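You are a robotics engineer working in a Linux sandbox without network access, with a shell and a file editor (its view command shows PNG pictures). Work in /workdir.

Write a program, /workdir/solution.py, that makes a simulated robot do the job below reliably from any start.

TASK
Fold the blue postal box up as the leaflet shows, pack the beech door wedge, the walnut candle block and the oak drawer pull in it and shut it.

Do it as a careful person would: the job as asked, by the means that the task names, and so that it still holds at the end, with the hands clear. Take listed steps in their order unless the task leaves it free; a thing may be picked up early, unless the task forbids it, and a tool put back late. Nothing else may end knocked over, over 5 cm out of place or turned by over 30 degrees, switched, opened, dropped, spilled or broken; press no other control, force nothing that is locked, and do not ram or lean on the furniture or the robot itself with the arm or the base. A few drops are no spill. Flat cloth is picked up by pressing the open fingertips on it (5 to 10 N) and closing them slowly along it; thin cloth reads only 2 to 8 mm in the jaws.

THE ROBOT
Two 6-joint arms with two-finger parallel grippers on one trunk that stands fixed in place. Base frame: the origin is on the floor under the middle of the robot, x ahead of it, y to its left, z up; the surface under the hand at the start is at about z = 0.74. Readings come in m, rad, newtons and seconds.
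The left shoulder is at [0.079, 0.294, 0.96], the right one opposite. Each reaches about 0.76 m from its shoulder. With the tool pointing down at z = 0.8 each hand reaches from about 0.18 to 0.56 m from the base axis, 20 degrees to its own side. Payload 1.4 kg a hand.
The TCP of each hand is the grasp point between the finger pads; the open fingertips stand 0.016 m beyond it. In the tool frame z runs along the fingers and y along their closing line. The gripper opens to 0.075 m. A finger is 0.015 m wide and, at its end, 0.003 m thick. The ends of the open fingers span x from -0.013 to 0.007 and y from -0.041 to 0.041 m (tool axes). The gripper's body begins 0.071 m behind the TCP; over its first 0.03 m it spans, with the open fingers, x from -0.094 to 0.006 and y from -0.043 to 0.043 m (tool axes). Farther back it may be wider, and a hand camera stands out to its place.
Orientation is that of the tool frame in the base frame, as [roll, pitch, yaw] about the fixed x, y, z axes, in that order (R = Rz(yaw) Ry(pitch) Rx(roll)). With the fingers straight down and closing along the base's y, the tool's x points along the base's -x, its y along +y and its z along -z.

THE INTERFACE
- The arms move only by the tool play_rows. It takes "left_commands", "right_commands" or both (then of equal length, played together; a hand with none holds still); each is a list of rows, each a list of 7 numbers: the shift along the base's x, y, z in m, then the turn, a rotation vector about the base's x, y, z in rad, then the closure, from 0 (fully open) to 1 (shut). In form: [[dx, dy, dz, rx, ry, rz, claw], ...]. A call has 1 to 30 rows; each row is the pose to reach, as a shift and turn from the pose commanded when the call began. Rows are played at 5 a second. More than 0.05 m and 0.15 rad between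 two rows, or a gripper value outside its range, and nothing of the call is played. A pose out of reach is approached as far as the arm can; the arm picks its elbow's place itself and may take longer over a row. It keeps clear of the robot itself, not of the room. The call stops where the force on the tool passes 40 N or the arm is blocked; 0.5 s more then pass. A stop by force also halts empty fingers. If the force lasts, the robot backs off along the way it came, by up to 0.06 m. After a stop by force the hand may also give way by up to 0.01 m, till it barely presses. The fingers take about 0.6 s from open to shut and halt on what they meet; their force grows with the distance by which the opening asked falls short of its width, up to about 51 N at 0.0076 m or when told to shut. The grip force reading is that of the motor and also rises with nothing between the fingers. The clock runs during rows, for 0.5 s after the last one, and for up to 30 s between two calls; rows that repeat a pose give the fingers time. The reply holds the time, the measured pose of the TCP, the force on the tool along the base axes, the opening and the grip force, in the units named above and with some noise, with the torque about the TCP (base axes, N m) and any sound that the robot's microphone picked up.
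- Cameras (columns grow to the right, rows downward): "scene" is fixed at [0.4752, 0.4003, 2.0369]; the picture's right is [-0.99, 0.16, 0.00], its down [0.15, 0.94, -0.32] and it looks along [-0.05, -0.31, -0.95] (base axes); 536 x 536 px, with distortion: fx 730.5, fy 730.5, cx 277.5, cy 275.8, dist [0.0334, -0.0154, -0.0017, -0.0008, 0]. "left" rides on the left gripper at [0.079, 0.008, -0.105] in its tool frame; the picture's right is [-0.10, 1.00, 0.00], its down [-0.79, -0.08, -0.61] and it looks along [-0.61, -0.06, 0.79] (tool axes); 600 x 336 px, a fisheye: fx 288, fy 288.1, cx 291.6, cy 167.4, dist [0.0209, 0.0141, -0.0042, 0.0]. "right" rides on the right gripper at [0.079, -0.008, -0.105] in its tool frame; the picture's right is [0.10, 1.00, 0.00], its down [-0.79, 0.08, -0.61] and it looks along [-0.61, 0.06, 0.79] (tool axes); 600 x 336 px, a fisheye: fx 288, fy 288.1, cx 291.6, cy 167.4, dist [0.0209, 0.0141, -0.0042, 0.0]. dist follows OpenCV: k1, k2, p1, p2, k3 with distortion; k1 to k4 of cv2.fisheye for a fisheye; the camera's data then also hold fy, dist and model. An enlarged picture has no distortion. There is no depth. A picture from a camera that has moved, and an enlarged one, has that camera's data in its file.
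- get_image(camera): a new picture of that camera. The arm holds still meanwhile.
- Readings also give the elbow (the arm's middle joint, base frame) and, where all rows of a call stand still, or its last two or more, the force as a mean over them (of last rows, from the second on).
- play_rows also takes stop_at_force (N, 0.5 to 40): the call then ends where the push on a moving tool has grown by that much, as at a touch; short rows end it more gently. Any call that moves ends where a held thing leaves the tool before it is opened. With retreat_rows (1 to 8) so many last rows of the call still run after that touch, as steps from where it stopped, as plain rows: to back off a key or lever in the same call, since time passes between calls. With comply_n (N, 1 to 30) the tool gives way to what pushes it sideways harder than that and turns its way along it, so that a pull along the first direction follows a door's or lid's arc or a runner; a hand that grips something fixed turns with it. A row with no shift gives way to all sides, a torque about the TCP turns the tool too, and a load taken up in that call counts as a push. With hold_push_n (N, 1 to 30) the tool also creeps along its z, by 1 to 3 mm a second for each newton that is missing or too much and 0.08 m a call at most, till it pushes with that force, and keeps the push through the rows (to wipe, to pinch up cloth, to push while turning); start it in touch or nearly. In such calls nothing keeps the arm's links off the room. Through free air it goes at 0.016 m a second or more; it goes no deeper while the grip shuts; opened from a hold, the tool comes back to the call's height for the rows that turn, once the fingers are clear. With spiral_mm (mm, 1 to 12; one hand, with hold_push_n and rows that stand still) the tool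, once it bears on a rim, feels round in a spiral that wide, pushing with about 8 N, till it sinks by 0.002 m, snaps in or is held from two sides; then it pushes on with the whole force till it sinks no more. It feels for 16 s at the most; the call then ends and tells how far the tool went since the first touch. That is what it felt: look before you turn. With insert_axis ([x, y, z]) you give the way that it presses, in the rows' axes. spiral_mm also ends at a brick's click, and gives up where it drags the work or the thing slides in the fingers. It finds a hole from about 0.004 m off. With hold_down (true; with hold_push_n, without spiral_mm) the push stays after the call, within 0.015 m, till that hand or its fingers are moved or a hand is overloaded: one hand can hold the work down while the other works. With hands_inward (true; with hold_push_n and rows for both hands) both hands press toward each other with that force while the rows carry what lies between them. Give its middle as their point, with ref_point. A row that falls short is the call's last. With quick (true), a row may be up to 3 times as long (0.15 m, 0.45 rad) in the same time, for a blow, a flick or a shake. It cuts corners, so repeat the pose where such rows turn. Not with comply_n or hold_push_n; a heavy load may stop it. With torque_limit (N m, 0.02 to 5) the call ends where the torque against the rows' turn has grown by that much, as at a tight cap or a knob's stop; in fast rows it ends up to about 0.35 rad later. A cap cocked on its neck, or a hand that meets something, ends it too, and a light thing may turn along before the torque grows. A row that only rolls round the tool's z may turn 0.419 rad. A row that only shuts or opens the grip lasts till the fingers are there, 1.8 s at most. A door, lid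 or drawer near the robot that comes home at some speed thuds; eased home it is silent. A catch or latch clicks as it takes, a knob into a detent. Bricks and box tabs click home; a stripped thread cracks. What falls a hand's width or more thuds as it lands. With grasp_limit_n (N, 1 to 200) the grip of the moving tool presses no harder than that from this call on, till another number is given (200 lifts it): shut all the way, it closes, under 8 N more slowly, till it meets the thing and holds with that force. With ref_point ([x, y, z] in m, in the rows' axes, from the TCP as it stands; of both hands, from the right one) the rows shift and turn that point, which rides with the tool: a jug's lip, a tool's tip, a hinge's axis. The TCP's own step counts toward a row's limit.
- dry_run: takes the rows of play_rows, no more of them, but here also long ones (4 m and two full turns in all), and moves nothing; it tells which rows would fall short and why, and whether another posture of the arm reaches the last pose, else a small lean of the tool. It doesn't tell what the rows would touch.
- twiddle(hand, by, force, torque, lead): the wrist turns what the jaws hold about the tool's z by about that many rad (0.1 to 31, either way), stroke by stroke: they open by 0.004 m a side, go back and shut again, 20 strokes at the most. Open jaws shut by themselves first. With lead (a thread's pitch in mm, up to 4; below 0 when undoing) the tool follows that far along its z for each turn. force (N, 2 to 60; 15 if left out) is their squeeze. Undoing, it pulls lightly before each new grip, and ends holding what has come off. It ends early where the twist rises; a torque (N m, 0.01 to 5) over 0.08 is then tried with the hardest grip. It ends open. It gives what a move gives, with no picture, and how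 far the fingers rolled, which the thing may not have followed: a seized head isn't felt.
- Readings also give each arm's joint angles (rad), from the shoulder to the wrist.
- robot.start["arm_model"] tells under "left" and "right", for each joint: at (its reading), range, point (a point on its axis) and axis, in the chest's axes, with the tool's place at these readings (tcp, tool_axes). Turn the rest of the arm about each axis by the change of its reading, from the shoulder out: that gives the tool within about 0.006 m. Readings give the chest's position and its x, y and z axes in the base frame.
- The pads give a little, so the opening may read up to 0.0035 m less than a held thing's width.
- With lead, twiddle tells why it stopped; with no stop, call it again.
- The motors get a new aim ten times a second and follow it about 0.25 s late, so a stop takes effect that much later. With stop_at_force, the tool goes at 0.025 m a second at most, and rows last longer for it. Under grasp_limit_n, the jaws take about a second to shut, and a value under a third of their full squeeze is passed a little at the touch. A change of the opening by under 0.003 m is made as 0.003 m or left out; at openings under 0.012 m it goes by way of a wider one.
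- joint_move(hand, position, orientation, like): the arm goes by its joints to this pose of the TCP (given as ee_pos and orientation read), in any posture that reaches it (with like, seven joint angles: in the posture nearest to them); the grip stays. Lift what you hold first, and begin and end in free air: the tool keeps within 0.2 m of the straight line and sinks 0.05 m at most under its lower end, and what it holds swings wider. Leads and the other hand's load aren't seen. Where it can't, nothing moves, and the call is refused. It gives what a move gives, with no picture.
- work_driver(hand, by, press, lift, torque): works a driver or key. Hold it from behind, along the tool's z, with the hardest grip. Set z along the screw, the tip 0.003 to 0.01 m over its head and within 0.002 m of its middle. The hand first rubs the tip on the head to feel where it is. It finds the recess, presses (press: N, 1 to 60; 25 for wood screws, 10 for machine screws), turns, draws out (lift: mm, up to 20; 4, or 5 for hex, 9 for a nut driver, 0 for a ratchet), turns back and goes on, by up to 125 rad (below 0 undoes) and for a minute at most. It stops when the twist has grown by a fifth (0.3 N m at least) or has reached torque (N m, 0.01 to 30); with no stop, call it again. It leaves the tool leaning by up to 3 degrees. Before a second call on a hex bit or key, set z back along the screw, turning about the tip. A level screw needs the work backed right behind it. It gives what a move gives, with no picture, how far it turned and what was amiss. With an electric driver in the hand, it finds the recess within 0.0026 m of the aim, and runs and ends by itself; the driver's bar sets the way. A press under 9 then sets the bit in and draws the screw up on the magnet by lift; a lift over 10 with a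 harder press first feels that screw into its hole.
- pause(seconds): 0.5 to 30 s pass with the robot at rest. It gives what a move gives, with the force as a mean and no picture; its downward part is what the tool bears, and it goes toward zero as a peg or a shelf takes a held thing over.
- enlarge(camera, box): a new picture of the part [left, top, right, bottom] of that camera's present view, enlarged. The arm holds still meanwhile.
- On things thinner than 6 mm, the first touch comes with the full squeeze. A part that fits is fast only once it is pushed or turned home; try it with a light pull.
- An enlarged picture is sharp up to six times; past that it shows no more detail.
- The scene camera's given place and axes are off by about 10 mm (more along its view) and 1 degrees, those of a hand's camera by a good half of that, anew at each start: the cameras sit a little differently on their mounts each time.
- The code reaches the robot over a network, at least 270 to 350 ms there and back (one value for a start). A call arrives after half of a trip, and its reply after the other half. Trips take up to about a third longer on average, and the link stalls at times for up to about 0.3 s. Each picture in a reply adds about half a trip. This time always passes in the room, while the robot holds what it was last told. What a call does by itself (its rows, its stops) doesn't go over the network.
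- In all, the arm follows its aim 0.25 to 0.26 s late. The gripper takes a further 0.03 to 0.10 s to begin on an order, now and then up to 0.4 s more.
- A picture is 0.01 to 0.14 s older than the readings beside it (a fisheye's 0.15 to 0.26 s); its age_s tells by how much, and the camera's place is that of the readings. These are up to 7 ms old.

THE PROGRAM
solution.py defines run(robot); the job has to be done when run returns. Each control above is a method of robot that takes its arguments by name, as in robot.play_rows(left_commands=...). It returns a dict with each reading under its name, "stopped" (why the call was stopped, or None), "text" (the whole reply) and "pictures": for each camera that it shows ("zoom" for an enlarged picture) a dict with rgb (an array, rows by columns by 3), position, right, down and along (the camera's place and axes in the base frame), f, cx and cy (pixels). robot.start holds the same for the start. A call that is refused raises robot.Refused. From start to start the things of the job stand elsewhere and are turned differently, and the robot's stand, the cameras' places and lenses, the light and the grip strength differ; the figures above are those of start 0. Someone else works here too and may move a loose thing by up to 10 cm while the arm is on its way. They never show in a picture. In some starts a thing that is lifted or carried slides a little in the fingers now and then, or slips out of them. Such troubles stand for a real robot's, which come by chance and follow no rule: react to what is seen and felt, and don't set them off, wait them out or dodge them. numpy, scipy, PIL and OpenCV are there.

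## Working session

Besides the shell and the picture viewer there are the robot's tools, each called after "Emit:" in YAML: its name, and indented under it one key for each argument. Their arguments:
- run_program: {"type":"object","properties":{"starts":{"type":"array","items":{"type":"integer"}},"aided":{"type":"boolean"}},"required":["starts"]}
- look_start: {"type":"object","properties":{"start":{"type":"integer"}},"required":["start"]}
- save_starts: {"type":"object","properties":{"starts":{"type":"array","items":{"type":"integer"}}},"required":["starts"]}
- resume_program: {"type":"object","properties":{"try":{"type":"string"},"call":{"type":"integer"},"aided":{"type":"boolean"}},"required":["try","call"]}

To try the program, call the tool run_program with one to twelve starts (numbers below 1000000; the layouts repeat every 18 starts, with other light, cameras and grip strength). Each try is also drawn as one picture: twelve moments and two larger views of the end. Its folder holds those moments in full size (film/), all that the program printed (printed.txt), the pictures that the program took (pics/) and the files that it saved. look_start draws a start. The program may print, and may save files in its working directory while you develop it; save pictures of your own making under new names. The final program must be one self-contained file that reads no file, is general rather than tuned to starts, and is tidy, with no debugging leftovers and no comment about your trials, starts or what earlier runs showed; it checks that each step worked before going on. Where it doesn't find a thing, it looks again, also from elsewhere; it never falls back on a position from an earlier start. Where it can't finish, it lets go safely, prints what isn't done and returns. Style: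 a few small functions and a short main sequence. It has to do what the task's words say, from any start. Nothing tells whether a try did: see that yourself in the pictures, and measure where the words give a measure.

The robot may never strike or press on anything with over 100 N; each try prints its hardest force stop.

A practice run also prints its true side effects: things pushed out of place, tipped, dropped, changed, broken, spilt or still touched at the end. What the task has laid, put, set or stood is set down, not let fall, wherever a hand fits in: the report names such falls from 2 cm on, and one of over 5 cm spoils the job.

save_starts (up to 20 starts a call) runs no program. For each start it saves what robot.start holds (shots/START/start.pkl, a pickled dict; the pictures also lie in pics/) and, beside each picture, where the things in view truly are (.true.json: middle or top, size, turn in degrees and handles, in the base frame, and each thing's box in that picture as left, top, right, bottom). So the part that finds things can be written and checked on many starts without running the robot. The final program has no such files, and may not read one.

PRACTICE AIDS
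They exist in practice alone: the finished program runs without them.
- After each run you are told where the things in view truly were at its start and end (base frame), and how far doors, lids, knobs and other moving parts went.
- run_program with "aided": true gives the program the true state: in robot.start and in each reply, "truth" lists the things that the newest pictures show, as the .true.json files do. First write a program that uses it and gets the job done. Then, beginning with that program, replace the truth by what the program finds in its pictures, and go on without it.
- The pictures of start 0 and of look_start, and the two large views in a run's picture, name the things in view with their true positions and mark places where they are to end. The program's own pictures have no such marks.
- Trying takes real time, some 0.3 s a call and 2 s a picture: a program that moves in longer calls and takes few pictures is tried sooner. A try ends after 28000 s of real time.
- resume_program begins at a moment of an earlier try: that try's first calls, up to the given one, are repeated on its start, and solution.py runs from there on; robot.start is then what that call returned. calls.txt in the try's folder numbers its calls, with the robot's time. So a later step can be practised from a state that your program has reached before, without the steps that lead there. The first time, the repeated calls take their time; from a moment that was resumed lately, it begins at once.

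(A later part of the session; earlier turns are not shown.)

```bash
cd /workdir && cat my/lid.py my/nip.py
```

```text
class Closer:
    """The hand that takes the lid over, leaning back; places are those of its front finger, from the back wall's crease."""
    lean = rad(31)
    def __init__(s, yaw, pitch, along):
        s.R, s.along = leaning(yaw, 0, s.lean) @ about(1, pitch), along
    def stroke(s, box, points, widths=0, pushes=(0,0,0), speed=0.07):
        return stroke(box.crease('back'), s.R, points + s.along*Y + corner_drop(s.R)*Z, widths, pushes, speed, -X)
    def place(s, box, arm):
        T = inv(box.T @ box.crease('back')) @ arm.tip()
        return (T[:3, 3] - T[:3, 1]*np.sign(T[0, 1])*arm.width/2 - corner_drop(s.R)*Z) * [1, 0, 1]
    def lifting(s, box, angles):
        return s.stroke(box, arc(0.2105, angles) + arc(0.008, angles + np.pi/2), 0, arc(-4, angles) + arc(np.interp(angles, [0, .1], [0, 1.8]), angles + np.pi/2), .06)
    def behind(s, angles):
        angles = np.atleast_1d(angles)
        r = np.interp(angles, rad([45, 75, 100, 135, 158, 180]), [.158, .138, .135, .082, .0625, .058])
        sink = np.interp(angles, rad([45, 75]), [.018, 0])
        return arc(0.051, np.minimum(angles, np.pi/2)) + arc(r, angles) + arc(.004, angles - np.pi/2) - np.outer(sink, Z)
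    def pushing(s, box, angles, offset=0, extra=0):
        angles = np.atleast_1d(angles)
        return s.stroke(box, s.behind(angles) + offset, np.interp(angles, rad([100, 135]), [0, .073]), arc(1.5, angles + np.pi/2) + extra)
class Tucker:
    """The hand that shoehorns the flap in; places are those of its upper finger, from the front wall's crease."""
    def __init__(s, yaw, pitch, along):
        s.R, s.along = leaning(yaw, 0, rad(40)) @ about(1, pitch), along
    def stroke(s, box, points, pushes=(0,0,0), speed=0.05):
        return stroke(box.crease('front'), s.R, np.array(points) + s.along*Y + corner_drop(s.R)*Z, .018, pushes, speed, -X)
    def place(s, box, arm):
        T = inv(box.T @ box.crease('front')) @ arm.tip()
        return (T[:3, 3] - T[:3, 1]*np.sign(T[0, 1])*arm.width/2 - corner_drop(s.R)*Z) * [1, 0, 1]
def shut_works(box):
    works = []
    for yaw in (np.pi/2, -np.pi/2):
        for pitch in rad([0, 15, -15, 30, -30]):
            for along in (0, .03, -.03):
                c = Closer(yaw, pitch, along)
                holds = [[s*.083, v, .053] for s in (1, -1) for v in (-.02, 0, -.04) if s*along <= 0]
                works.append(Work([c.stroke(box, [.245, 0, .06]), c.lifting(box, rad([0, 50])), c.pushing(box, rad([75, 100, 120, 135, 158, 180]))], holds, -15*Z, abs(pitch)/150 + abs(along)/30, c))
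    return works
def shut_lid(B):
    globals()['note']=note0; H=B.hands
    states = [B.box.folded({'back': a, 'lid': b}) for a, b in rad([[60, 0], [90, 0], [90, 22], [90, 45]])]
    plan = B.plan(shut_works(B.box), family('back'), states, enough=0.003)
    arm, c = plan.arm, plan.work.how; other = H.other(arm)
    B.begin(plan); B.look(arm); box = B.box
    for k in range(3):
        B.do(arm, c.stroke(box, np.array([[.245, 0, .03], [.24, 0, .008]])), hold=15)
        B.do(arm, c.lifting(box, np.zeros(2)), hold=15)
        for part in ([3, 10, 20], [35, 50, 60]): B.do(arm, c.lifting(box, rad(part)), hold=15)
        B.do(arm, c.stroke(box, np.vstack([arc(.213, rad([45, 35])) + .008*Z, arc(.24, rad(28)), [.26, 0, .09]])), hold=15)
        H.picture(arm); B.look(arm); box = B.box; a = box.angles['back']
        if a > rad(8) or _DEV.get('mock'): break
    B.do(arm, c.pushing(box, a, [.025, 0, 0]), hold=15)
    for part in (np.linspace(a, rad(50), 3), rad([62, 75]), rad([88, 100]), rad([110, 120]), rad([128, 135])):
        B.do(arm, c.pushing(box, part), hold=15)
    B.end(plan); B.box = box = box.folded({'back': np.pi/2, 'lid': rad(45)}); B.c = c; B.arm = arm
    keep('half', B)
def tuck(B):
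    H=B.hands; c=B.c; arm=B.arm; other=H.other(arm); box=B.box
    best = -1, None
    for yaw in (np.pi/2, -np.pi/2):
        for pitch in rad([0, 15, -15, 30, -30]):
            t = Tucker(yaw, pitch, 0); s = t.stroke(box, [[.04, 0, .11], [-.012, 0, .05]])
            q, m, r, room = elbow_room(other, box.T @ s.poses, s.widths, np.zeros(6), B.things(), [])
            room = min(room.min(), AMPLE, ball_gap((m[0], r), arm_balls(arm, arm.goal, .07)).min() - .02) - abs(pitch)/150
            if room > best[0]: best = room, t, np.degrees([yaw, pitch])
    t = best[1]; log('tuck', best[0], best[2])
    B.travel({other: box.T @ t.stroke(box, [.04, 0, .11]).poses[0]}, {other: .018})
    def show(): log('   B', c.place(box, arm)*1e3, 'A', t.place(box, other)*1e3, tr())
    globals()['note']=lambda *a: show()
    def both(sa, sb):
        sa, sb = [(H.other(x), x) for x in ()] or (sa, sb)
        plans = {}; claws = {}; pushes = {}
        for x, s in ((other, sa), (arm, sb)):
            plans[x] = x.solve(between(x.tip(x.goal), box.T @ s.poses[-1], [.2, .4, .6, .8, 1, 1]))[0]; claws[x] = 1 - s.widths[-1]/JAW
            pushes[x] = np.linspace(x.push, wrench(s.pushes[-1], box.T[:3, :3]), 6)[[1, 2, 3, 4, 5, 5]]
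        H.play(plans, claws, pushes); show()
    offset = np.zeros(3)
    for g in rad([147, 158, 158]):
        B.do(arm, c.pushing(box, g, offset)); offset += .7*(c.behind(g)[0] - c.place(box, arm))*Z
    H.picture(other); snap(H, (200, 200, 450, 450))
    crease = np.array([-.163 + .153*np.cos(rad(22)), 0, .051 + .153*np.sin(rad(22))])
    def on_flap(d): return crease + arc(.031, d - np.pi/2)[0] + arc(.004, d)[0]
    shift = np.zeros(3)
    both(t.stroke(box, on_flap(rad(60))), c.pushing(box, rad(158), offset, -1.5*X))
    for d, f in ((40, 1.5), (25, 3), (12, 3.5), (12, 3.5)):
        both(t.stroke(box, on_flap(rad(d)) + shift, arc(-f, rad(d))), c.pushing(box, rad(158), offset, -max(f, 1.5)*X))
        shift += .6*(on_flap(rad(d)) - t.place(box, other))
    both(t.stroke(box, np.array([-.011, 0, .062]) + shift, [-3.5, 0, 0]), c.pushing(box, rad(158), offset, -3.5*X))
    both(t.stroke(box, np.array([-.012, 0, .05]), [-6, 0, -3]), c.pushing(box, rad(158), offset, -6*X))
    H.picture(other)
    for g in rad([164, 170, 170, 170]):
        B.do(arm, c.pushing(box, g, offset, [-6, 0, -5])); offset += .8*(c.behind(g)[0] - c.place(box, arm))*Z
    H.picture(other)
    both(t.stroke(box, np.array([.008, 0, .075])), c.pushing(box, rad(170), offset, [-1, 0, -3]))
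    B.do(other, t.stroke(box, np.array([.04, 0, .11])))
    B.do(arm, c.pushing(box, [np.pi]*2, 0, [0, 0, -14])); H.wait(8)
    B.do(arm, c.pushing(box, np.pi, [.005, 0, .01])); B.do(arm, c.pushing(box, np.pi, [.03, 0, .05]))
    H.picture(other); H.wait(20); H.picture(other); snap(H, (200, 200, 450, 450)); log(tr(1))
note0=note
class Nip:
    def __init__(s, name, yaw, along, pitch=0): s.name, s.yaw, s.along, s.pitch, s.r = name, yaw, along, pitch, depth(name)
    def stroke(s, box, back, rolls, widths, press=0, lift=0, height=0, speed=0.05, side=0):
        back, rolls, widths, press, lift, height, side = np.broadcast_arrays(*map(np.atleast_1d, (back, rolls, widths, press, lift, height, side)))
        R = leaning(s.yaw + 0*rolls, np.pi + 0*rolls, rolls) @ about(1, s.pitch)
        pts = np.c_[-back, s.along + 0*back, CARD/2 + height + corner_drop(R) + 0.002*np.sin(rolls).clip(0)]
        push = np.c_[-side, 0*back, lift - press, 0*back, -(press + lift)*widths/2*np.cos(rolls), 0*back]
        return stroke(box.crease(s.name), R, pts, widths, push, speed, -X)
def nip_works(box, name):
    frame = box.crease(name); works=[]
    for along in {"side": (0, 0.045, -0.045), "wing": np.array([0.225, 0.205, 0.245]) * frame[1, 1], "flap": (0, 0.035, -0.035)}[name[:4]]:
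        for yaw in (np.pi/2, -np.pi/2):
            for pitch in (0, 15, -15, 30, -30):
                n = Nip(name, yaw, along, rad(pitch))
                works.append(Work([n.stroke(box, .027, 0, .075, height=.05), n.stroke(box, .027, rad([0, 30, 15]), [.07, .06, .02], 20, 5)], None, None, abs(pitch)/8e3, n))
    return works
def hand_state(B, arm, n):
    T = inv(B.box.T @ B.box.crease(n.name)) @ arm.tip(); y = T[:3,1]*np.sign(T[0,1])
    log('    inner', np.round((T[:3,3]-y*arm.width/2)*1e3,1), 'outer', np.round((T[:3,3]+y*arm.width/2)*1e3,1), 'roll %.1f w %.1f grip %.0f' % (np.degrees(np.arcsin(y[2])), arm.width*1e3, _DEV['last'].get(arm.side+'_grasp_force',0)), arm.force, tr())
def chain(*ss):
    return Stroke(*(np.concatenate([s[k] for s in ss]) for k in range(3)), ss[0].speed)
def nip_up(B, name, until, dwell, enough=0.002, plan=None, end=.014):
    H=B.hands
    globals()['note']=lambda *a:None
    if plan is None:
        plan=B.plan(nip_works(B.box,name),[name],[],enough=enough); B.begin(plan)
    arm,n=plan.arm,plan.work.how
    def do(s,**k): B.do(arm,s,**k); hand_state(B,arm,n)
    def back():
        T = inv(B.box.T @ B.box.crease(n.name)) @ arm.tip(); return -(T[0,3]-abs(T[0,1])*arm.width/2)
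    def under(s,by=.012): return s._replace(widths=s.widths-by)
    for k in range(7):
        H.picture(arm); sync(B); box=B.box; rest=box.angles[name]; log('CYCLE',k,tr())
        if rest>until: break
        flat=rest<rad(4); r0=rad(-2.5); N=20 if flat else 15; P=29; S=8 if flat else 6
        a=min(.075-n.r*np.cos(rest)-.005, n.r+.004); w=min(a+n.r*np.cos(rest),.075)
        land=chain(n.stroke(box,a,r0,.075,height=[.012,.005]), n.stroke(box,a,r0,.075,[3,10,P-8],[-1,-3,-3]))
        do(chain(land,under(n.stroke(box,a,r0,[w]*4,P-3,-3*flat,side=np.linspace(2,S,4)))),grasp_limit_n=N)
        top=np.arctan2(.013,a); going=True
        if arm.width>w-.008 and rest<rad(45):
            rolls=rad([0,4,9,14] if flat else [0,10,20,30]); top=rolls[-1]
            s=(n.r*np.sin(rest)+a*np.sin(rolls))/n.r; ws=a*np.cos(rolls)+n.r*np.sqrt(1-np.minimum(s,.8)**2)
            do(under(n.stroke(box,a,rolls,ws,P,[2,5,4,4],side=S,speed=.03),.012 if end else .010))
            a=back()
            T = inv(B.box.T @ B.box.crease(n.name)) @ arm.tip()
            going = not flat and arm.width<ws[-1]-.009 and a>.02
        if going:
            ws=np.linspace(arm.width,end if end else a*np.cos(top)+n.r*np.cos(rad(100)-top)+.0015,5)[1:]
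            do(n.stroke(box,a,np.interp(ws,[a,a+.02],[top,top*(.5 if top<.5 else 1)]),ws,P-5,0,side=3,speed=.02))
            H.wait(dwell); a=back(); log(tr())
        do(chain(n.stroke(box,a,[top,top,top/2,0],[arm.width+.005,min(.075,arm.width+.03),.075,.075],[P-5,15,10,2],0),n.stroke(box,a,0,.075,height=[.004,.02])))
    do(n.stroke(box,a,0,.075,height=[.055]))
```

Emit:
resume_program:
  try: "044_start6"
  call: 291
  aided: true

```text
start 6: the program ran to its end; ended at 1013 s after 108 calls; force stops 1, the hardest at 40 N; side effects: post box on the floor; picture: runs/047_start6/film.png
truly, at the start (base frame, m): blue postal box middle [0.357, -0.019, 0.741], turned 153.0 degrees; beech door wedge middle [0.608, 0.043, 0.754], turned 100.0 degrees; blue postal box inside top [0.356, -0.02, 0.743], turned 153.0 degrees; walnut candle block middle [0.675, -0.045, 0.754], turned 155.0 degrees; oak drawer pull middle [0.562, 0.226, 0.754], turned 47.0 degrees; blue postal box right front ear middle [0.305, 0.128, 0.741], turned to -0.0 degrees (shut 90.0, open 0.0); blue postal box front wall middle [0.405, 0.077, 0.741], turned to -0.0 degrees (shut 90.0, open 0.0); blue postal box wall top middle [0.418, 0.103, 0.741], turned to -0.0 degrees (shut 90.0, open 0.0); blue postal box right side middle [0.256, 0.032, 0.741], turned to 0.0 degrees (shut 90.0, open 0.0); blue postal box inner wall middle [0.431, 0.128, 0.741], turned to -0.0 degrees (shut 90.0, open 0.0); blue postal box back wall middle [0.308, -0.115, 0.741], turned to -0.0 degrees (shut 90.0, open 0.0); blue postal box lid middle [0.262, -0.206, 0.741], turned to 0.0 degrees (shut 90.0, open 0.0); blue postal box left back ear middle [0.409, -0.165, 0.741], turned to 0.0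 degrees (shut 90.0, open 0.0); blue postal box left lid wing middle [0.352, -0.254, 0.741], turned to 0.0 degrees (shut 90.0, open 0.0); blue postal box right back ear middle [0.209, -0.064, 0.741], turned to 0.0 degrees (shut 90.0, open 0.0); blue postal box right lid wing middle [0.17, -0.163, 0.741], turned to 0.0 degrees (shut 90.0, open 0.0)
truly, at the end (base frame, m): blue postal box middle [0.422, 0.476, 0.002], turned -14.0 degrees; beech door wedge middle [0.608, 0.043, 0.754], turned 100.0 degrees; blue postal box inside top [0.422, 0.477, 0.003], turned -14.0 degrees; walnut candle block middle [0.675, -0.045, 0.754], turned 155.0 degrees; oak drawer pull middle [0.562, 0.226, 0.754], turned 47.0 degrees
truly, parts that move: blue postal box right front ear turns from 90 (shut) to 0 (open) degrees: -0 at the start, -0 to 89.6 on the way, 89.6 at the end; blue postal box front wall turns from 90 (shut) to 0 (open) degrees: -0 at the start, -0 to 89.5 on the way, 89.5 at the end; blue postal box wall top turns from 90 (shut) to 0 (open) degrees: -0 at the start, -0 to 81.2 on the way, 81 at the end; blue postal box right side turns from 90 (shut) to 0 (open) degrees: 0 at the start, 0 to 88.8 on the way, 88.8 at the end; blue postal box inner wall turns from 90 (shut) to 0 (open) degrees: -0 at the start, -0 to 98.1 on the way, 98.1 at the end; blue postal box back wall turns from 90 (shut) to 0 (open) degrees: -0 at the start, -0.2 to 0.8 on the way, -0 at the end; blue postal box lid turns from 90 (shut) to 0 (open) degrees: 0 at the start, -0.2 to 12.4 on the way, 0 at the end; blue postal box left back ear turns from 90 (shut) to 0 (open) degrees: 0 at the start, 0 to 93.5 on the way, 93.3 at the end
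```

```bash
cd /workdir && cat src/a_base.py src/b_arm.py src/c_cam.py src/d_box.py
```

```text
from collections import namedtuple

import cv2
import numpy as np
from scipy.ndimage import map_coordinates
from scipy.optimize import least_squares
from scipy.spatial.transform import Rotation

TABLE = 0.74
CARD = 0.003
TIP = 0.018                      # where the fingertips touch, beyond the TCP
JAW = 0.075
X, Y, Z = np.eye(3)
rad = np.radians


class Failed(Exception):
    """A step of the job can't be done."""


# ---------------------------------------------------------------- poses

def turn(vector):
    return Rotation.from_rotvec(vector).as_matrix()


def turn_of(R):
    return Rotation.from_matrix(R).as_rotvec()


def about(axis, angle):
    """Rotations about the x, y or z axis (0, 1, 2) by an array of angles."""
    i, j = (axis + 1) % 3, (axis + 2) % 3
    R = np.zeros(np.shape(angle) + (3, 3))
    R[..., axis, axis] = 1
    R[..., i, i] = R[..., j, j] = np.cos(angle)
    R[..., j, i] = np.sin(angle)
    R[..., i, j] = -R[..., j, i]
    return R


def pose(R=np.eye(3), p=np.zeros(3)):
    R, p = np.asarray(R, float), np.asarray(p, float)
    T = np.zeros(np.broadcast_shapes(R.shape[:-2], p.shape[:-1]) + (4, 4))
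    T[..., :3, :3], T[..., :3, 3], T[..., 3, 3] = R, p, 1
    return T


def small_pose(x):
    return pose(turn(x[3:6]), x[:3])


def flat_pose(x, y, yaw):
    return pose(about(2, yaw), np.stack([x, y, TABLE + 0 * x], -1))


def raised(T, height):
    return pose(p=height * Z) @ T


def apply(T, points):
    return np.asarray(points) @ np.swapaxes(T[..., :3, :3], -1, -2) + (T[..., None, :3, 3] if T.ndim > 2 else T[:3, 3])


def unit(v):
    return v / np.linalg.norm(v, axis=-1, keepdims=True)


def heading(angle):
    return np.stack([np.cos(angle), np.sin(angle), 0 * angle], -1)


def azimuth(v):
    return np.arctan2(v[..., 1], v[..., 0])


def wrap(angle):
    return (angle + np.pi) % (2 * np.pi) - np.pi


def upright(yaw):
    """Fingers down, with the camera's side of the hand toward the heading yaw."""
    return about(2, yaw) @ np.diag([1.0, -1.0, -1.0])


def leaning(yaw, toward, lean):
    """As upright, with the hand's top leant toward a heading."""
    return about(2, toward) @ about(1, lean) @ upright(yaw - toward)


def wrench(push, R=np.eye(3)):
    """A force followed by a torque (none, if only a force is given), turned by R."""
    push = np.asarray(push, float)
    return np.concatenate([push[..., :3] @ R.T, push[..., 3:] @ R.T if push.shape[-1] > 3 else 0 * push], -1)


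inv = np.linalg.inv


# ---------------------------------------------------------------- arms

JOINTS = [0, 1, 3, 4, 5, 6]
# Spread of an arm's unknowns: joint zeros, foot pose, camera pose, play and sag.
ARM_SPREAD = np.array([[.02, .03, .03, .04, .04, .04], [.007] * 3 + [.012] * 3,
                       [.005, .005, .01] + [.008] * 3, [.002] * 6, [1e-6, .01, .01, .01, .01, 1e-6]])
PLAY = -0.002
# In rad: each joint's friction, its growth with the load (N m), and the sag with that load.
FRICTION = np.array([[8.2, 8, 6, 11.5, 12, 12.7], [0, 2.1, 2.3, 4, 13, 0], [0, -0.4, -0.6, 0, 0, 0]]) / 1e3
STIFFNESS = np.array([80.0, 80, 80, 10, 10, 10])    # of the joints, N m / rad


class Arm:
    """One arm: its kinematics, their measured errors, and the friction of its joints."""

    def __init__(self, start, side):
        model = start["arm_model"][side]
        point, axes = np.array(model["point"])[JOINTS], np.array(model["tool_axes"])
        self.side, self.sign = side, np.sign(model["axis"][0][2])
        self.range = np.array(model["range"])[JOINTS]
        self.q = np.array(model["at"])[JOINTS]
        self.foot = np.r_[point[0, :2], point[1, 2]] + start["chest position"]
        wrist = point[5] + axes[2] * (axes[2] @ (point[4] - point[5]))
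        self.links = np.linalg.norm([np.r_[(point[1] - point[0])[:2], 0], point[2] - point[1],
                                     point[3] - point[2], wrist - point[3]], axis=1)
        self.crook = self.q[1] + self.q[2] - np.arccos(unit(point[3] - point[2])[2])
        self.reach = axes @ (model["tcp"] - wrist) + TIP * Z
        seen = camera_pose(start["pictures"][side])
        self.mount = inv(self.read(self.q)) @ seen
        self.error = np.zeros((5, 6))
        self.aim, self.goal = self.q.copy(), self.q.copy()
        self.way = np.zeros(6)
        self.claw, self.width, self.force, self.push = 0.0, JAW, np.zeros(3), np.zeros(6)

    def skeleton(self, q):
        """Shoulder, elbow, forearm's end and wrist, and the tool's axes, for joint angles q."""
        swing = about(2, self.sign * q[..., 0])
        pitch = np.cumsum(q[..., 1:4], -1)
        angles = np.concatenate([np.full_like(q[..., :1], np.pi / 2), pitch - [0, self.crook, 0]], -1)
        bones = np.stack([np.sin(angles), 0 * angles, np.cos(angles)], -1) * self.links[:, None]
        R = (swing @ about(1, pitch[..., 2]) @ about(0, self.sign * (q[..., 4] - np.pi / 2))
             @ about(2, self.sign * q[..., 5]))
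        return np.cumsum(bones, -2) @ np.swapaxes(swing, -1, -2) + self.foot, R

    def read(self, q):
        """The fingertips' pose as the motors have it."""
        points, R = self.skeleton(q)
        return pose(R, points[..., 3, :] + R @ self.reach)

    def bend(self, q, way, error):
        """How far the joints truly stand from their readings."""
        pitch = np.cumsum(q[..., 1:4], -1) - [0, self.crook, 0]
        lever = np.sin(pitch)
        load = np.stack([0 * q[..., 0], lever[..., 0] + lever[..., 1], lever[..., 1], lever[..., 2],
                         (q[..., 4] - np.pi / 2) * np.cos(pitch[..., 2]), 0 * q[..., 0]], -1)
        return error[0] + (error[3] + PLAY) * way + error[4] * load

    def footing(self, error):
        return pose(p=self.foot) @ small_pose(error[1]) @ pose(p=-self.foot)

    def tip(self, q=None, way=None, error=None):
        """The fingertips' true pose."""
        q, way = (self.q, self.way) if q is None else (q, 0 if way is None else way)
        error = self.error if error is None else error
        return self.footing(error) @ self.read(q + self.bend(q, way, error))

    def camera(self):
        return self.tip() @ self.mount @ small_pose(self.error[2])

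    def solve(self, T):
        """Joint readings for true fingertip poses, and how far inside their ranges they stay."""
        T = inv(self.footing(self.error)) @ T
        wrist = T[..., :3, 3] - T[..., :3, :3] @ self.reach - self.foot
        swing = azimuth(wrist)
        M = about(2, -swing) @ T[..., :3, :3]
        pitch = np.arctan2(M[..., 0, 2], M[..., 2, 2]) % (2 * np.pi)
        out, upper, fore, last = self.links
        r = np.hypot(wrist[..., 0], wrist[..., 1]) - out - last * np.sin(pitch)
        h = wrist[..., 2] - last * np.cos(pitch)
        cosine = (r * r + h * h - upper ** 2 - fore ** 2) / (2 * upper * fore)
        elbow = np.arccos(np.clip(cosine, -1, 1))
        shoulder = np.arctan2(r, h) - np.arctan2(fore * np.sin(elbow), upper + fore * np.cos(elbow))
        q = np.stack([self.sign * swing, shoulder, elbow + self.crook, pitch - shoulder - elbow - self.crook,
                      np.pi / 2 - self.sign * np.arcsin(np.clip(M[..., 1, 2], -1, 1)),
                      self.sign * np.arctan2(M[..., 1, 0], M[..., 1, 1])], -1)
        q = q - self.bend(q - self.error[0], 0, self.error)
        return q, self.margin(q) - 5 * np.maximum(cosine - 1, 0)

    def margin(self, q):
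        """How far joint angles stay inside their ranges, and from a stretched elbow."""
        inside = np.minimum(q - self.range[:, 0], self.range[:, 1] - q).min(-1)
        return np.minimum(inside, q[..., 2] - self.crook - 0.3)

    def strain(self, q, push):
        """How far the aims must lie beyond the joints for the fingertips to give a force and a torque."""
        T, nudged = self.read(q)[..., None, :, :], self.read(q[..., None, :] + 1e-5 * np.eye(6))
        spin = (nudged[..., :3, :3] @ np.swapaxes(T[..., :3, :3], -1, -2))[..., [2, 0, 1], [1, 2, 0]]
        levers = np.concatenate([nudged[..., :3, 3] - T[..., :3, 3], spin], -1) / 1e-5
        return (levers * wrench(push)[..., None, :]).sum(-1) / STIFFNESS

    def lag(self, q, way):
        """How far the joints stay behind their aims: their friction grows with the weight they bear."""
        points, R = self.skeleton(q)
        out = heading(self.sign * q[0])
        shoulder, elbow, fore, wrist = points @ out
        hand = wrist + 0.07 * R[:, 2] @ out
        forearm = 9.8 * (hand - elbow) + 7.8 * (fore - elbow)
        load = np.array([0, forearm + 29.4 * (elbow - shoulder), forearm, 9.8 * (hand - fore),
                         0.7 * R[:, 2] @ np.cross(Z, out), 0])
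        return way * (FRICTION[0] + FRICTION[1] * np.abs(load)) + FRICTION[2] * load

    def aims(self, path):
        """Motor aims that make the joints follow a path in spite of their friction."""
        at, aims = self.goal, []
        for q in path:
            moved = np.abs(q - at) > 0.0015
            self.way = np.where(moved, np.sign(q - at), self.way)
            at = np.where(moved, q, at)
            aims.append(q + self.lag(q, self.way) - (self.error[3] + PLAY) * self.way)
        return np.array(aims)

    def nudged(self, q):
        """Aims for a small correction of an arm that stands free."""
        short = q - (self.error[3] + PLAY) * self.way - self.q
        way = np.where(np.abs(short) > 0.0025, np.sign(short), 0)
        back = self.q + 0.5 * short + 0.9 * self.lag(q, way)
        aim = np.where(way == 0, self.aim, np.where(way == self.way, self.aim + 0.9 * short, back))
        self.way = np.where(way == 0, self.way, way)
        return aim

    def rows(self, aims, claws):
        tcp = self.read(np.vstack([self.aim, aims])) @ pose(p=-TIP * Z)
        turns = turn_of(tcp[1:, :3, :3] @ tcp[0, :3, :3].T)
        return np.c_[tcp[1:, :3, 3] - tcp[0, :3, 3], turns, claws].tolist()

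    def rest(self):
        """After a stop the motors aim at where the joints are."""
        self.aim, self.goal, self.push = self.q.copy(), self.q.copy(), np.zeros(6)

    def take(self, reply):
        if self.side + "_joint angles" in reply:
            self.q = np.array(reply[self.side + "_joint angles"])[JOINTS]
            self.width = reply[self.side + "_grip_width"]
            self.force = np.array(reply[self.side + "_force"])


# ---------------------------------------------------------------- cameras

def camera_pose(picture):
    axes = np.array([picture["right"], picture["down"], picture["along"]]).T
    return pose(Rotation.from_matrix(axes).as_matrix(), picture["position"])


def project(picture, T, points):
    """Pixels of points for the picture's camera standing at T."""
    p = (points - T[:3, 3]) @ T[:3, :3]
    k, model = picture.get("dist"), picture.get("model")
    x, y = p[..., 0] / np.maximum(p[..., 2], 1e-3), p[..., 1] / np.maximum(p[..., 2], 1e-3)
    if model == "fisheye":
        r = np.hypot(p[..., 0], p[..., 1]) + 1e-12
        t = np.minimum(np.arctan2(r, p[..., 2]), 1.6)
        s = t * np.polyval([k[3], k[2], k[1], k[0], 1], t * t) / r
        x, y = p[..., 0] * s, p[..., 1] * s
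    elif k is not None:
        r2 = np.minimum(x * x + y * y, 1.0)
        s = np.polyval([k[4], k[1], k[0], 1], r2)
        x, y = (x * s + 2 * k[2] * x * y + k[3] * (r2 + 2 * x * x),
                y * s + k[2] * (r2 + 2 * y * y) + 2 * k[3] * x * y)
    return np.stack([picture["f"] * x + picture["cx"], picture.get("fy", picture["f"]) * y + picture["cy"]], -1)


def blueness(rgb):
    rgb = rgb.astype(np.float32)
    return (rgb[..., 2] - rgb[..., 0]) / (rgb[..., 2] + rgb[..., 0] + 30)


def sample(image, pixels):
    return map_coordinates(image, [pixels[..., 1], pixels[..., 0]], order=1, cval=np.nan)


# ---------------------------------------------------------------- the box

def mirrored(half):
    return half + [(-u, v) for u, v in half[::-1]]


def box_panels():
    """Name: (parent, a point of the crease, outward direction, outline), flat, from the floor's middle.

    u runs across the blank and v toward the lid; the figures are in mm."""
    panels = {
        "floor": (None, (0, 0), (0, 1), mirrored([(86.5, -81.5), (86.5, 81.5)])),
        "front": ("floor", (0, -81.5), (0, -1), mirrored([(88, -132.3), (88, -81.5)])),
        "rim": ("front", (0, -132.3), (0, -1), mirrored([(84, -139.2), (84, -132.3)])),
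        "inner": ("rim", (0, -139.2), (0, -1), mirrored([(80.9, -188.3), (83.7, -139.2)])),
        "back": ("floor", (0, 81.5), (0, 1), mirrored([(86.4, 81.5), (86.4, 132.5)])),
        "lid": ("back", (0, 132.5), (0, 1), mirrored([(82.5, 132.5), (82.5, 285.3)])),
        "flap": ("lid", (0, 285.3), (0, 1), mirrored([(77, 285.3), (65.5, 327.5)]))}
    ear = [(89.8, 78.5), (135.6, 78.5), (135.6, 118), (125.9, 137.3), (89.8, 137.3)]
    wing = [(82, 138.4), (89.5, 139.7), (98.5, 145.6), (106.5, 154), (116, 168.6), (124.6, 185.6),
            (124.6, 261.7), (82, 278)]
    for s, tag in ((1, "+"), (-1, "-")):
        wall = [(86.5, -78.5), (137.4, -78.5), (137.4, 78.5), (86.5, 78.5)]
        panels["side" + tag] = ("floor", (86.5 * s, 0), (s, 0), [(u * s, v) for u, v in wall][::s])
        panels["wing" + tag] = ("lid", (82 * s, 0), (s, 0), [(u * s, v) for u, v in wing][::s])
        for e, end in ((1, "back ear"), (-1, "front ear")):
            panels[end + tag] = ("side" + tag, (0, 78.5 * e), (0, e), [(u * s, v * e) for u, v in ear][::s * e])
    return {name: (parent, np.r_[np.array(at) / 1e3, CARD / 2], np.r_[out, 0.0], np.array(outline) / 1e3)
            for name, (parent, at, out, outline) in panels.items()}


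PANELS = box_panels()


class Box:
    """Where the box stands and how far each crease is folded."""

    def __init__(self, T, angles=None):
        self.T, self.angles = T, dict.fromkeys(PANELS, 0.0) | (angles or {})

    def frame(self, name):
        """Takes points of the flat blank's panel to where they are now."""
        parent, at, out, _ = PANELS[name]
        if parent is None:
            return self.T
        R = turn(np.cross(out, Z) * self.angles[name])
        return self.frame(parent) @ pose(R, at - R @ at)

    def folded(self, angles):
        return Box(self.T, self.angles | angles)

    def crease(self, name):
        """The frame of a panel's crease in that of the box: x leads on into the unfolded panel, z to the inside."""
        parent, at, out, _ = PANELS[name]
        return inv(self.T) @ self.frame(parent) @ pose(np.c_[out, np.cross(Z, out), Z], at)

    def corners(self, names=PANELS):
        """Of these panels, in the box's frame."""
        local = Box(np.eye(4), self.angles)
        return np.vstack([apply(local.frame(n), np.c_[PANELS[n][3], 0 * PANELS[n][3][:, 0]]) for n in names])

    def blocks(self, names=PANELS):
        """Blocks round those of these panels that don't lie on the table."""
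        blocks = [(self.frame(n), np.r_[PANELS[n][3].min(0), 0], np.r_[PANELS[n][3].max(0), CARD]) for n in names]
        return [(T, low, high) for T, low, high in blocks if T[2, 2] < 0.99 or T[2, 3] > TABLE + 0.01]


def depth(name):
    """How far a panel reaches from its crease."""
    _, at, out, outline = PANELS[name]
    return ((outline - at[:2]) @ out[:2]).max()


def family(name):
    """A panel and all that hang on it."""
    return [name] + [n for child, panel in PANELS.items() if panel[0] == name for n in family(child)]


def rim_points(step=0.004):
    """Points on the flat blank's outer edge and the outward direction at each."""
    points, normals = [], []
    for *_, outline in PANELS.values():
        for a, b in zip(outline, np.roll(outline, -1, 0)):
            n = int((np.linalg.norm(b - a) - 0.004) / step)
            along = unit(b - a)
            out = np.array([along[1], -along[0]])
            for p in (a + b) / 2 + np.outer(np.arange(n) - (n - 1) / 2, along * step):
                tab = p[1] < -0.188 and 0.028 < abs(p[0]) < 0.067
                if not tab and not on_blank(p + 0.006 * out):
                    points.append(np.r_[p, CARD])
                    normals.append(np.r_[out, 0])
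    return np.array(points), np.array(normals)


def on_blank(p):
    return any(cv2.pointPolygonTest(np.float32(panel[3]), tuple(p), False) >= 0 for panel in PANELS.values())


RIM, RIM_OUT = rim_points()
```

```bash
cd /workdir && cat src/f_move.py src/g_shape.py src/h_plan.py
```

```text
# ---------------------------------------------------------------- moving

def between(A, B, fractions):
    s = np.asarray(fractions)[:, None]
    return pose(turn(s * turn_of(B[:3, :3] @ A[:3, :3].T)) @ A[:3, :3], A[:3, 3] + s * (B[:3, 3] - A[:3, 3]))


def timed(poses, speed):
    """Poses a row apart along a way through the given ones (a repeat lasts a row), and their places among those."""
    lengths = [max(np.linalg.norm(B[:3, 3] - A[:3, 3]) / speed, np.linalg.norm(turn_of(B[:3, :3] @ A[:3, :3].T))
                   / min(0.55, 8 * speed), 0.2 * np.allclose(A, B), 1e-6) for A, B in zip(poses, poses[1:])]
    marks = np.r_[0, np.cumsum(lengths)]
    steps = np.r_[np.ones(int(np.ceil(marks[-1] * 5 - 0.4))), 0.4]
    times = np.cumsum(steps) / steps.sum() * marks[-1]
    places = np.interp(times, marks, np.arange(len(poses)))
    legs = np.minimum(places.astype(int), len(lengths) - 1)
    return np.array([between(poses[k], poses[k + 1], [s - k])[0] for k, s in zip(legs, places)]), places


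def resampled(values, places):
    return np.array([np.interp(places, np.arange(len(values)), column) for column in np.transpose(values)]).T


class Hands:
    """Both arms, moved in true coordinates."""

    def __init__(self, robot):
        self.robot = robot
        self.arms = self.left, self.right = Arm(robot.start, "left"), Arm(robot.start, "right")
        self.clicks, self.astray = 0, set()

    def take(self, reply):
        for arm in self.arms:
            arm.take(reply)
        self.clicks += str(reply.get("heard", "")).count("click")
        return reply

    def play(self, paths, claws=None, pushes=None, **options):
        """Plays joint paths, a row for each entry, for one arm or both."""
        count = max(len(path) for path in paths.values())
        plans = {}
        for arm, path in paths.items():
            index = np.minimum(np.arange(count), len(path) - 1)
            path = np.asarray(path)[index]
            push = np.broadcast_to((pushes or {}).get(arm, 0.0), (index[-1] + 1, 6))[index]
            aims = np.clip(arm.aims(path) + arm.strain(path, push), *(arm.range + [.004, -.004]).T)
            arm.goal, arm.push = path[-1], push[-1]
            plans[arm] = np.c_[aims, np.broadcast_to((claws or {}).get(arm, arm.claw), index[-1] + 1)[index].clip(0, 1)]
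        return self.send(plans, **options)

    def send(self, plans, **options):
        plans = spaced(plans)
        for first in range(0, len(next(iter(plans.values()))), 30):
            part = {arm: plan[first:first + 30] for arm, plan in plans.items()}
            rows = {arm.side + "_commands": arm.rows(plan[:, :6], plan[:, 6]) for arm, plan in part.items()}
            reply = self.take(self.robot.play_rows(**rows, **options))
            for arm, plan in part.items():
                arm.aim, arm.claw = plan[-1, :6], plan[-1, 6]
            if reply["stopped"] or "out of reach" in reply["text"]:
                self.astray = set(self.arms)
            if reply["stopped"]:
                for arm in self.arms:
                    arm.rest()
                break
        return reply

    def line(self, arm, poses, speed=0.12, width=None, push=np.zeros(3), rest=1, hold=0, **options):
        """Takes the fingertips along straight lines through poses, with an opening and a push at each.

        With hold, the other hand presses down that hard, and against the push."""
        steps, places = timed([arm.tip(arm.goal), *poses], speed)
        path, margin = arm.solve(steps)
        if margin[-1] < -0.02:
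            raise Failed("a hand can't reach")
        claw = arm.claw if width is None else 1 - np.asarray(width) / JAW
        extras = np.c_[np.broadcast_to(claw, len(poses)), np.broadcast_to(wrench(push), (len(poses), 6))]
        extras = resampled(np.vstack([np.r_[arm.claw, arm.push], extras]), places)
        index = np.minimum(np.arange(len(path) + rest), len(path) - 1)
        paths, pushes = {arm: path[index]}, {arm: extras[index, 1:]}
        if hold:
            other = self.other(arm)
            paths[other], pushes[other] = other.goal + 0 * paths[arm], wrench(pushes[arm][:, :3] * [-0.6, -0.6, 0] - hold * Z)
        return self.play(paths, {arm: extras[index, 0]}, pushes, **options)

    def swing(self, ways, widths=None):
        """Takes arms through free air by their joints, together, through the given joint angles."""
        ways = {arm: np.vstack([arm.goal, way]) for arm, way in ways.items()}
        fine = np.linspace(0, len(next(iter(ways.values()))) - 1, 121)
        seconds = 1e-6
        for arm, way in ways.items():
            T = arm.read(resampled(way, fine))
            seconds = np.maximum(seconds, np.maximum(
                np.linalg.norm(np.diff(T[:, :3, 3], axis=0), axis=1) / 0.2,
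                np.linalg.norm(turn_of(T[1:, :3, :3] @ np.swapaxes(T[:-1, :3, :3], 1, 2)), axis=1) / 0.65))
        steps = np.r_[0.6, np.ones(int(seconds.sum() * 5)), 0.5, 0.2, 0]
        places = np.interp(np.cumsum(steps) / steps.sum() * seconds.sum(), np.r_[0, np.cumsum(seconds)], fine)
        self.play({arm: resampled(way, places) for arm, way in ways.items()},
                  {arm: 1 - width / JAW for arm, width in (widths or {}).items()})
        for arm in ways:
            self.restate(arm)

    def restate(self, arm):
        """After a stop, tells a hand in free air its aim outright, as the rows only count on from the last one."""
        if arm in self.astray:
            T = arm.read(arm.aim) @ pose(p=-TIP * Z)
            self.take(self.robot.joint_move(hand=arm.side, position=T[:3, 3].tolist(), like=np.insert(arm.aim, 2, 0).tolist(),
                                            orientation=Rotation.from_matrix(T[:3, :3]).as_euler("xyz").tolist()))
            self.astray.remove(arm)

    def other(self, arm):
        return self.left if arm is self.right else self.right

    def settle(self, arm, T, within=0.001, tries=3):
        """Corrects the hand's place in free air till it is within so much of the pose."""
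        for _ in range(tries):
            if np.linalg.norm(arm.tip()[:3, 3] - T[:3, 3]) < within:
                break
            self.send({arm: np.tile(np.r_[arm.nudged(arm.solve(T)[0]), arm.claw], (2, 1))})

    def wait(self, seconds):
        self.take(self.robot.pause(seconds=seconds))

    def picture(self, arm):
        return self.robot.get_image(camera=arm.side)["pictures"][arm.side]


def spaced(plans):
    """Puts rows in between wherever a step would be too long for the robot."""
    plans = {arm: np.vstack([np.r_[arm.aim, arm.claw], plan]) for arm, plan in plans.items()}
    need = 0
    for arm, plan in plans.items():
        T = arm.read(plan[:, :6]) @ pose(p=-TIP * Z)
        need = np.maximum.reduce([need + 0 * plan[1:, 0], np.linalg.norm(np.diff(T[:, :3, 3], axis=0), axis=1) / 0.047,
                                  np.linalg.norm(turn_of(T[1:, :3, :3] @ np.swapaxes(T[:-1, :3, :3], 1, 2)), axis=1) / 0.144])
    at = np.concatenate([k + np.arange(1, n + 1) / n for k, n in enumerate(need.astype(int) + 1)])
    return {arm: resampled(plan, at) for arm, plan in plans.items()}


# ---------------------------------------------------------------- clearances

def beads(a, b, r0, r1, n):
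    return np.linspace([*a, r0], [*b, r1], n) / 1e3


# Balls (x, y, z, radius) in the fingertips' frame that fill one finger and the rest of a hand.
FINGER = np.vstack([beads((3.5, 1, -2), (2, 4, -28), 2, 4.5, 3), beads((-3.5, 1, -2), (-22, 4, -28), 2, 4.5, 3),
                    beads((0, 7, -42), (-29, 7, -42), 7.5, 7, 2), beads((-4, 10, -57), (-46, 10, -57), 11, 10, 3),
                    beads((-5, 12, -74), (-85, 12, -76), 12, 11, 4)])
HAND = np.vstack([beads((-7, y, -95), (-79, y, -95), 17, 17, 4) for y in (-28, 0, 28)]
                 + [beads((-44, 0, -124), (-44, 0, -194), 31, 31, 3), beads((-82, 0, -117), (-82, 0, -117), 18, 18, 1),
                    beads((5, 0, -133), (55, 0, -133), 12, 12, 3), beads((85, 0, -130), (85, 0, -130), 21, 21, 1)])
EXTREMES = [3, 11, 14, 19]       # the balls of a hand that stand out farthest
TIPS = 12                        # so many of an arm's balls, the first ones, are meant to touch things
CHEST = (np.eye(4), np.array([-0.16, -0.46, 0.835]), np.array([0.16, 0.46, 0.893]))


def arm_balls(arm, q, width):
    """Middles and radii of the balls that fill an arm, but for its shoulder."""
    q = q + arm.error[0]
    shoulder, elbow, fore, wrist = np.moveaxis(arm.skeleton(q)[0][..., None, :], -3, 0)
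    across = heading(arm.sign * q[..., :1] + np.pi / 2)
    up, out = np.cross(unit(fore - elbow), across), np.cross(unit(wrist - fore), across)
    s = np.linspace(0, 1, 6)[:, None]
    links = np.concatenate([shoulder + (elbow - shoulder) * s[3:], elbow + (fore - elbow) * s + 0.058 * (1 - s) * up,
                            (fore + wrist) / 2, wrist + 0.052 * out], -2)
    sides = np.tile([1, -1], len(FINGER))[:, None]
    hand = np.vstack([np.repeat(FINGER, 2, 0) * np.c_[sides ** 2, sides, sides ** 2, sides ** 2], HAND])
    spread = np.multiply.outer(width, np.vstack([sides * Y / 2, 0 * HAND[:, :3]]))
    middles = np.concatenate([apply(arm.read(q), hand[:, :3] + spread), links], -2)
    radii = np.r_[hand[:, 3], np.array([35, 40, 45, 42, 38, 35, 33, 33, 36, 34, 37]) / 1e3]
    return np.float32(apply(arm.footing(arm.error), middles)), np.float32(radii)


def gaps(balls, blocks):
    """How far each ball stays from the nearest of some blocks (pose, low corner, high corner)."""
    middles, radii = balls
    nearest = np.ones(middles.shape[:-1])
    for T, low, high in blocks:
        beyond = np.abs((middles - apply(T, (low + high) / 2)) @ T[:3, :3]) - (high - low) / 2
        nearest = np.minimum(nearest, np.sqrt((np.maximum(beyond, 0) ** 2).sum(-1)))
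    return nearest - radii


def ball_gap(a, b):
    """How far two sets of balls stay apart."""
    square = (a[0] ** 2).sum(-1)[..., :, None] + (b[0] ** 2).sum(-1)[..., None, :] - 2 * a[0] @ np.swapaxes(b[0], -1, -2)
    return ((np.sqrt(np.abs(square)) - b[1]).min(-1) - a[1]).min(-1)


def over_table(balls):
    return balls[0][..., 2] - balls[1] - TABLE


# ---------------------------------------------------------------- planning

Stroke = namedtuple("Stroke", "poses widths pushes speed")      # of the fingertips, in the box's frame
Work = namedtuple("Work", "strokes holds press cost how")       # the other hand may press on one of the holds
Plan = namedtuple("Plan", "room arm work hold")                 # hold: the other hand's pose in the box's frame
AMPLE = 0.02                                                    # more room than this is no better
HOLD, HOVER = 15.0, 0.06                                        # the holding hand's push, and its height before
HOLD_TURNS = np.array([(yaw, toward, lean) for yaw in rad(np.arange(0, 360, 24)) for lean in rad([12, 30, 45])
                       for toward in rad(np.arange(0, 360, 30 if lean > 0.3 else 90))])


def stroke(frame, R, points, widths, pushes=(0, 0, 0), speed=0.08, side=np.zeros(3)):
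    """The pad of the finger on that side (with none, the middle) goes through points of a frame."""
    points = np.atleast_2d(points)
    widths = np.broadcast_to(widths, len(points))
    aside = R[..., 1] * np.sign(R[..., 1] @ side)[..., None] * widths[:, None] / 2
    return Stroke(frame @ pose(R, points - aside), widths, wrench(pushes, frame[:3, :3]) + np.zeros((len(points), 6)), speed)


def corner_drop(R):
    """How far the fingertips' lowest corner lies under their middle."""
    return 0.006 * np.abs(R[..., 2, 0])


def elbow_room(arm, T, width, push, things, panels):
    """The balls of an arm at some poses and at its aims for them, and the room that it has, in m or tens of rad."""
    q, margin = arm.solve(T)
    aim = q + arm.strain(q, push)
    balls, aimed = arm_balls(arm, q, width), arm_balls(arm, aim, width)
    margin = np.minimum.reduce([margin, arm.margin(aim), 2.25 - q[..., 2]])
    card = np.minimum(gaps(balls, panels), over_table(balls))[..., TIPS:].min(-1)
    give = np.linalg.norm(aimed[0][..., 0, :] - balls[0][..., 0, :], axis=-1)
    room = np.minimum.reduce([(margin - 0.03) / 10, card + 0.004, gaps(balls, things).min(-1) - 0.008,
                              gaps(aimed, [CHEST]).min(-1) - 0.008, (0.135 - give) / 2])
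    return q, np.stack([balls[0], aimed[0]]), balls[1], room


def best_hold(arm, box, points, press, things, panels, swept):
    """The best pose to press on one of the points, clear of the balls that the other arm sweeps."""
    if not len(points):
        return -1, None
    R = leaning(*HOLD_TURNS.T)
    down = pose(R[:, None], apply(box.T, points) + corner_drop(R)[:, None, None] * Z).reshape(-1, 4, 4)
    cost = np.add.outer(0.004 * HOLD_TURNS[:, 2], 0.0004 * np.arange(len(points))).ravel()
    able = arm.solve(down)[1] > 0.1
    best = -1, None
    if not able.any():
        return best
    down, cost = down[able], cost[able]
    _, middles, radii, room = elbow_room(arm, np.stack([down, raised(down, HOVER)]), 0, [[box.T[:3, :3] @ press], [0 * Z]], things, panels)
    room = np.minimum(room.min(0), AMPLE) - cost
    for batch in np.array_split(np.argsort(-room), len(room) // 40 + 1):
        if room[batch[0]] <= best[0] + 0.001:
            break
        apart = np.minimum(ball_gap((middles[:, 0, batch], radii), swept).min(0),
                           ball_gap((middles[0, 1, batch], radii), [part[:len(radii)] for part in swept]))
        score = np.minimum(room[batch], apart - 0.01 - cost[batch])
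        if score.max() > best[0]:
            best = score.max(), inv(box.T) @ down[batch[score.argmax()]]
    return best


def joined(works):
    """The poses, openings and pushes of each work, as arrays."""
    return [np.array([np.concatenate([s[k] for s in work.strokes]) for work in works]) for k in range(3)]


def hopes(arms, places, works):
    """For each place of the box, the most room that the joints and the robot's chest leave to any of the works."""
    poses, widths, pushes = joined(works)
    best = np.full(len(places), -1.0)
    for arm in arms:
        T = places[:, None, None] @ poses
        q, margin = arm.solve(T)
        room = (np.minimum(margin, 2.25 - q[..., 2]) - 0.03) / 10
        room = np.minimum(room, gaps((apply(T, HAND[EXTREMES, :3]), HAND[EXTREMES, 3]), [CHEST]).min(-1) - 0.008)
        best = np.maximum(best, (np.minimum(room.min(-1), AMPLE) - [work.cost for work in works]).max(-1))
    return best


def choose(arms, box, things, works, moving=(), states=()):
    """The arm and the way of working that leave the most room, with a hold for the other hand if one is asked for.

    The panels named moving pass through the given states of the box."""
    standing = box.blocks([name for name in PANELS if name not in moving])
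    passing = standing + [block for state in states for block in state.blocks(moving)]
    poses, widths, pushes = joined(works)
    options = []
    for arm in arms:
        q, middles, radii, room = elbow_room(arm, box.T @ poses, widths, wrench(pushes, box.T[:3, :3]), things, standing)
        room = np.minimum(room.min(1), AMPLE) - [work.cost for work in works] - (np.abs(np.diff(q, axis=1)).max((1, 2)) > 2)
        options += [(room[k], arm, work, middles[:, k], radii) for k, work in enumerate(works)]
    best = Plan(-1, None, None, None)
    for room, arm, work, middles, radii in sorted(options, key=lambda option: -option[0])[:12]:
        if room <= max(best.room + 0.002, -0.015):
            break
        hold = None
        if work.holds is not None:
            other = arms[1 - arms.index(arm)]
            held, hold = best_hold(other, box, work.holds, work.press, things, passing, outstanding(middles, radii))
            room = min(room, held - work.cost)
        if room > best.room:
            best = Plan(room, arm, work, hold)
    return best


def outstanding(middles, radii, count=7):
    """The balls of a few of an arm's postures, the first one first, that stand for all of them."""
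    middles = middles.reshape(-1, len(radii), 3)
    picked = [0]
    for _ in range(count - 1):
        picked.append(np.abs(middles[:, None] - middles[picked]).max((2, 3)).min(1).argmax())
    return middles[picked].reshape(-1, 3), np.tile(radii, count)


def standby(arm):
    """Joint angles with the hand out of the way, on its own side."""
    return arm.solve(pose(upright(np.pi + 0.7 * np.sign(arm.foot[1])), [0.25, np.sign(arm.foot[1]) * 0.48, 0.98]))[0]


def route(arms, goals, widths, things, panels):
    """Joint angles for both arms to pass through on the way to their goals, clear of all things and of each other."""
    ends = np.array([[arm.goal for arm in arms], [goals.get(arm, arm.goal) for arm in arms]])
    free = np.array([arm in goals for arm in arms])[:, None]
    away = np.array([standby(arm) for arm in arms])
    rng = np.random.default_rng(0)
    best = np.inf, None
    for spread in (0, 0.1, 0.2, 0.3, 0.4, 0.4, 0.6, 0.6):
        count = 60 if spread else 1
        share = np.sort(rng.uniform(-0.3, 1.3, (count, 2, 2, 1)), 1).clip(0, 1) if spread else np.reshape([.3, .6], (1, 2, 1, 1))
        vias = ends[0] + share * (ends[1] - ends[0])
        vias += free * spread * (rng.uniform(0, 2, (count, 1, 2, 1)) ** 2 / 2 * (away - vias)
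                                 + rng.normal(size=(count, 1, 2, 6)) * 0.6 - np.array([0, 1, 1, -2, 0, 0]) / 3)
        ways = np.concatenate([np.broadcast_to(ends[:1], (count, 1, 2, 6)), vias, np.broadcast_to(ends[1:], (count, 1, 2, 6))], 1)
        q = np.concatenate([np.linspace(ways[:, k], ways[:, k + 1], 9, axis=1) for k in range(3)], 1)
        balls = [arm_balls(arm, q[:, :, k], max(arm.width, widths.get(arm, 0))) for k, arm in enumerate(arms)]
        rooms = [ball_gap(*balls) - 0.01]
        for k, arm in enumerate(arms):
            rooms += [gaps(balls[k], things).min(-1) - 0.01, np.minimum(gaps(balls[k], panels), over_table(balls[k])).min(-1),
                      arm.margin(q[:, :, k]) / 5]
        rooms = np.array(rooms)
        lack = (np.minimum(np.minimum(rooms[..., :1], rooms[..., -1:]) - 0.003, 0.015) - rooms).max((0, 2)).clip(0)
        cost = 1000 * lack + (np.abs(np.diff(ways, axis=1)) * [2, 2, 1, 1, 1, 1]).max((2, 3)).sum(1)
        if cost.min() < best[0]:
            best = cost.min(), ways[cost.argmin()], lack[cost.argmin()]
        if best[2] < 0.001:
            break
    log("route", spread, best[0], best[2])
    if best[2] > 0.012:
        raise Failed("no free way for the arms")
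    return {arm: best[1][1:, k] for k, arm in enumerate(arms) if arm in goals}
```

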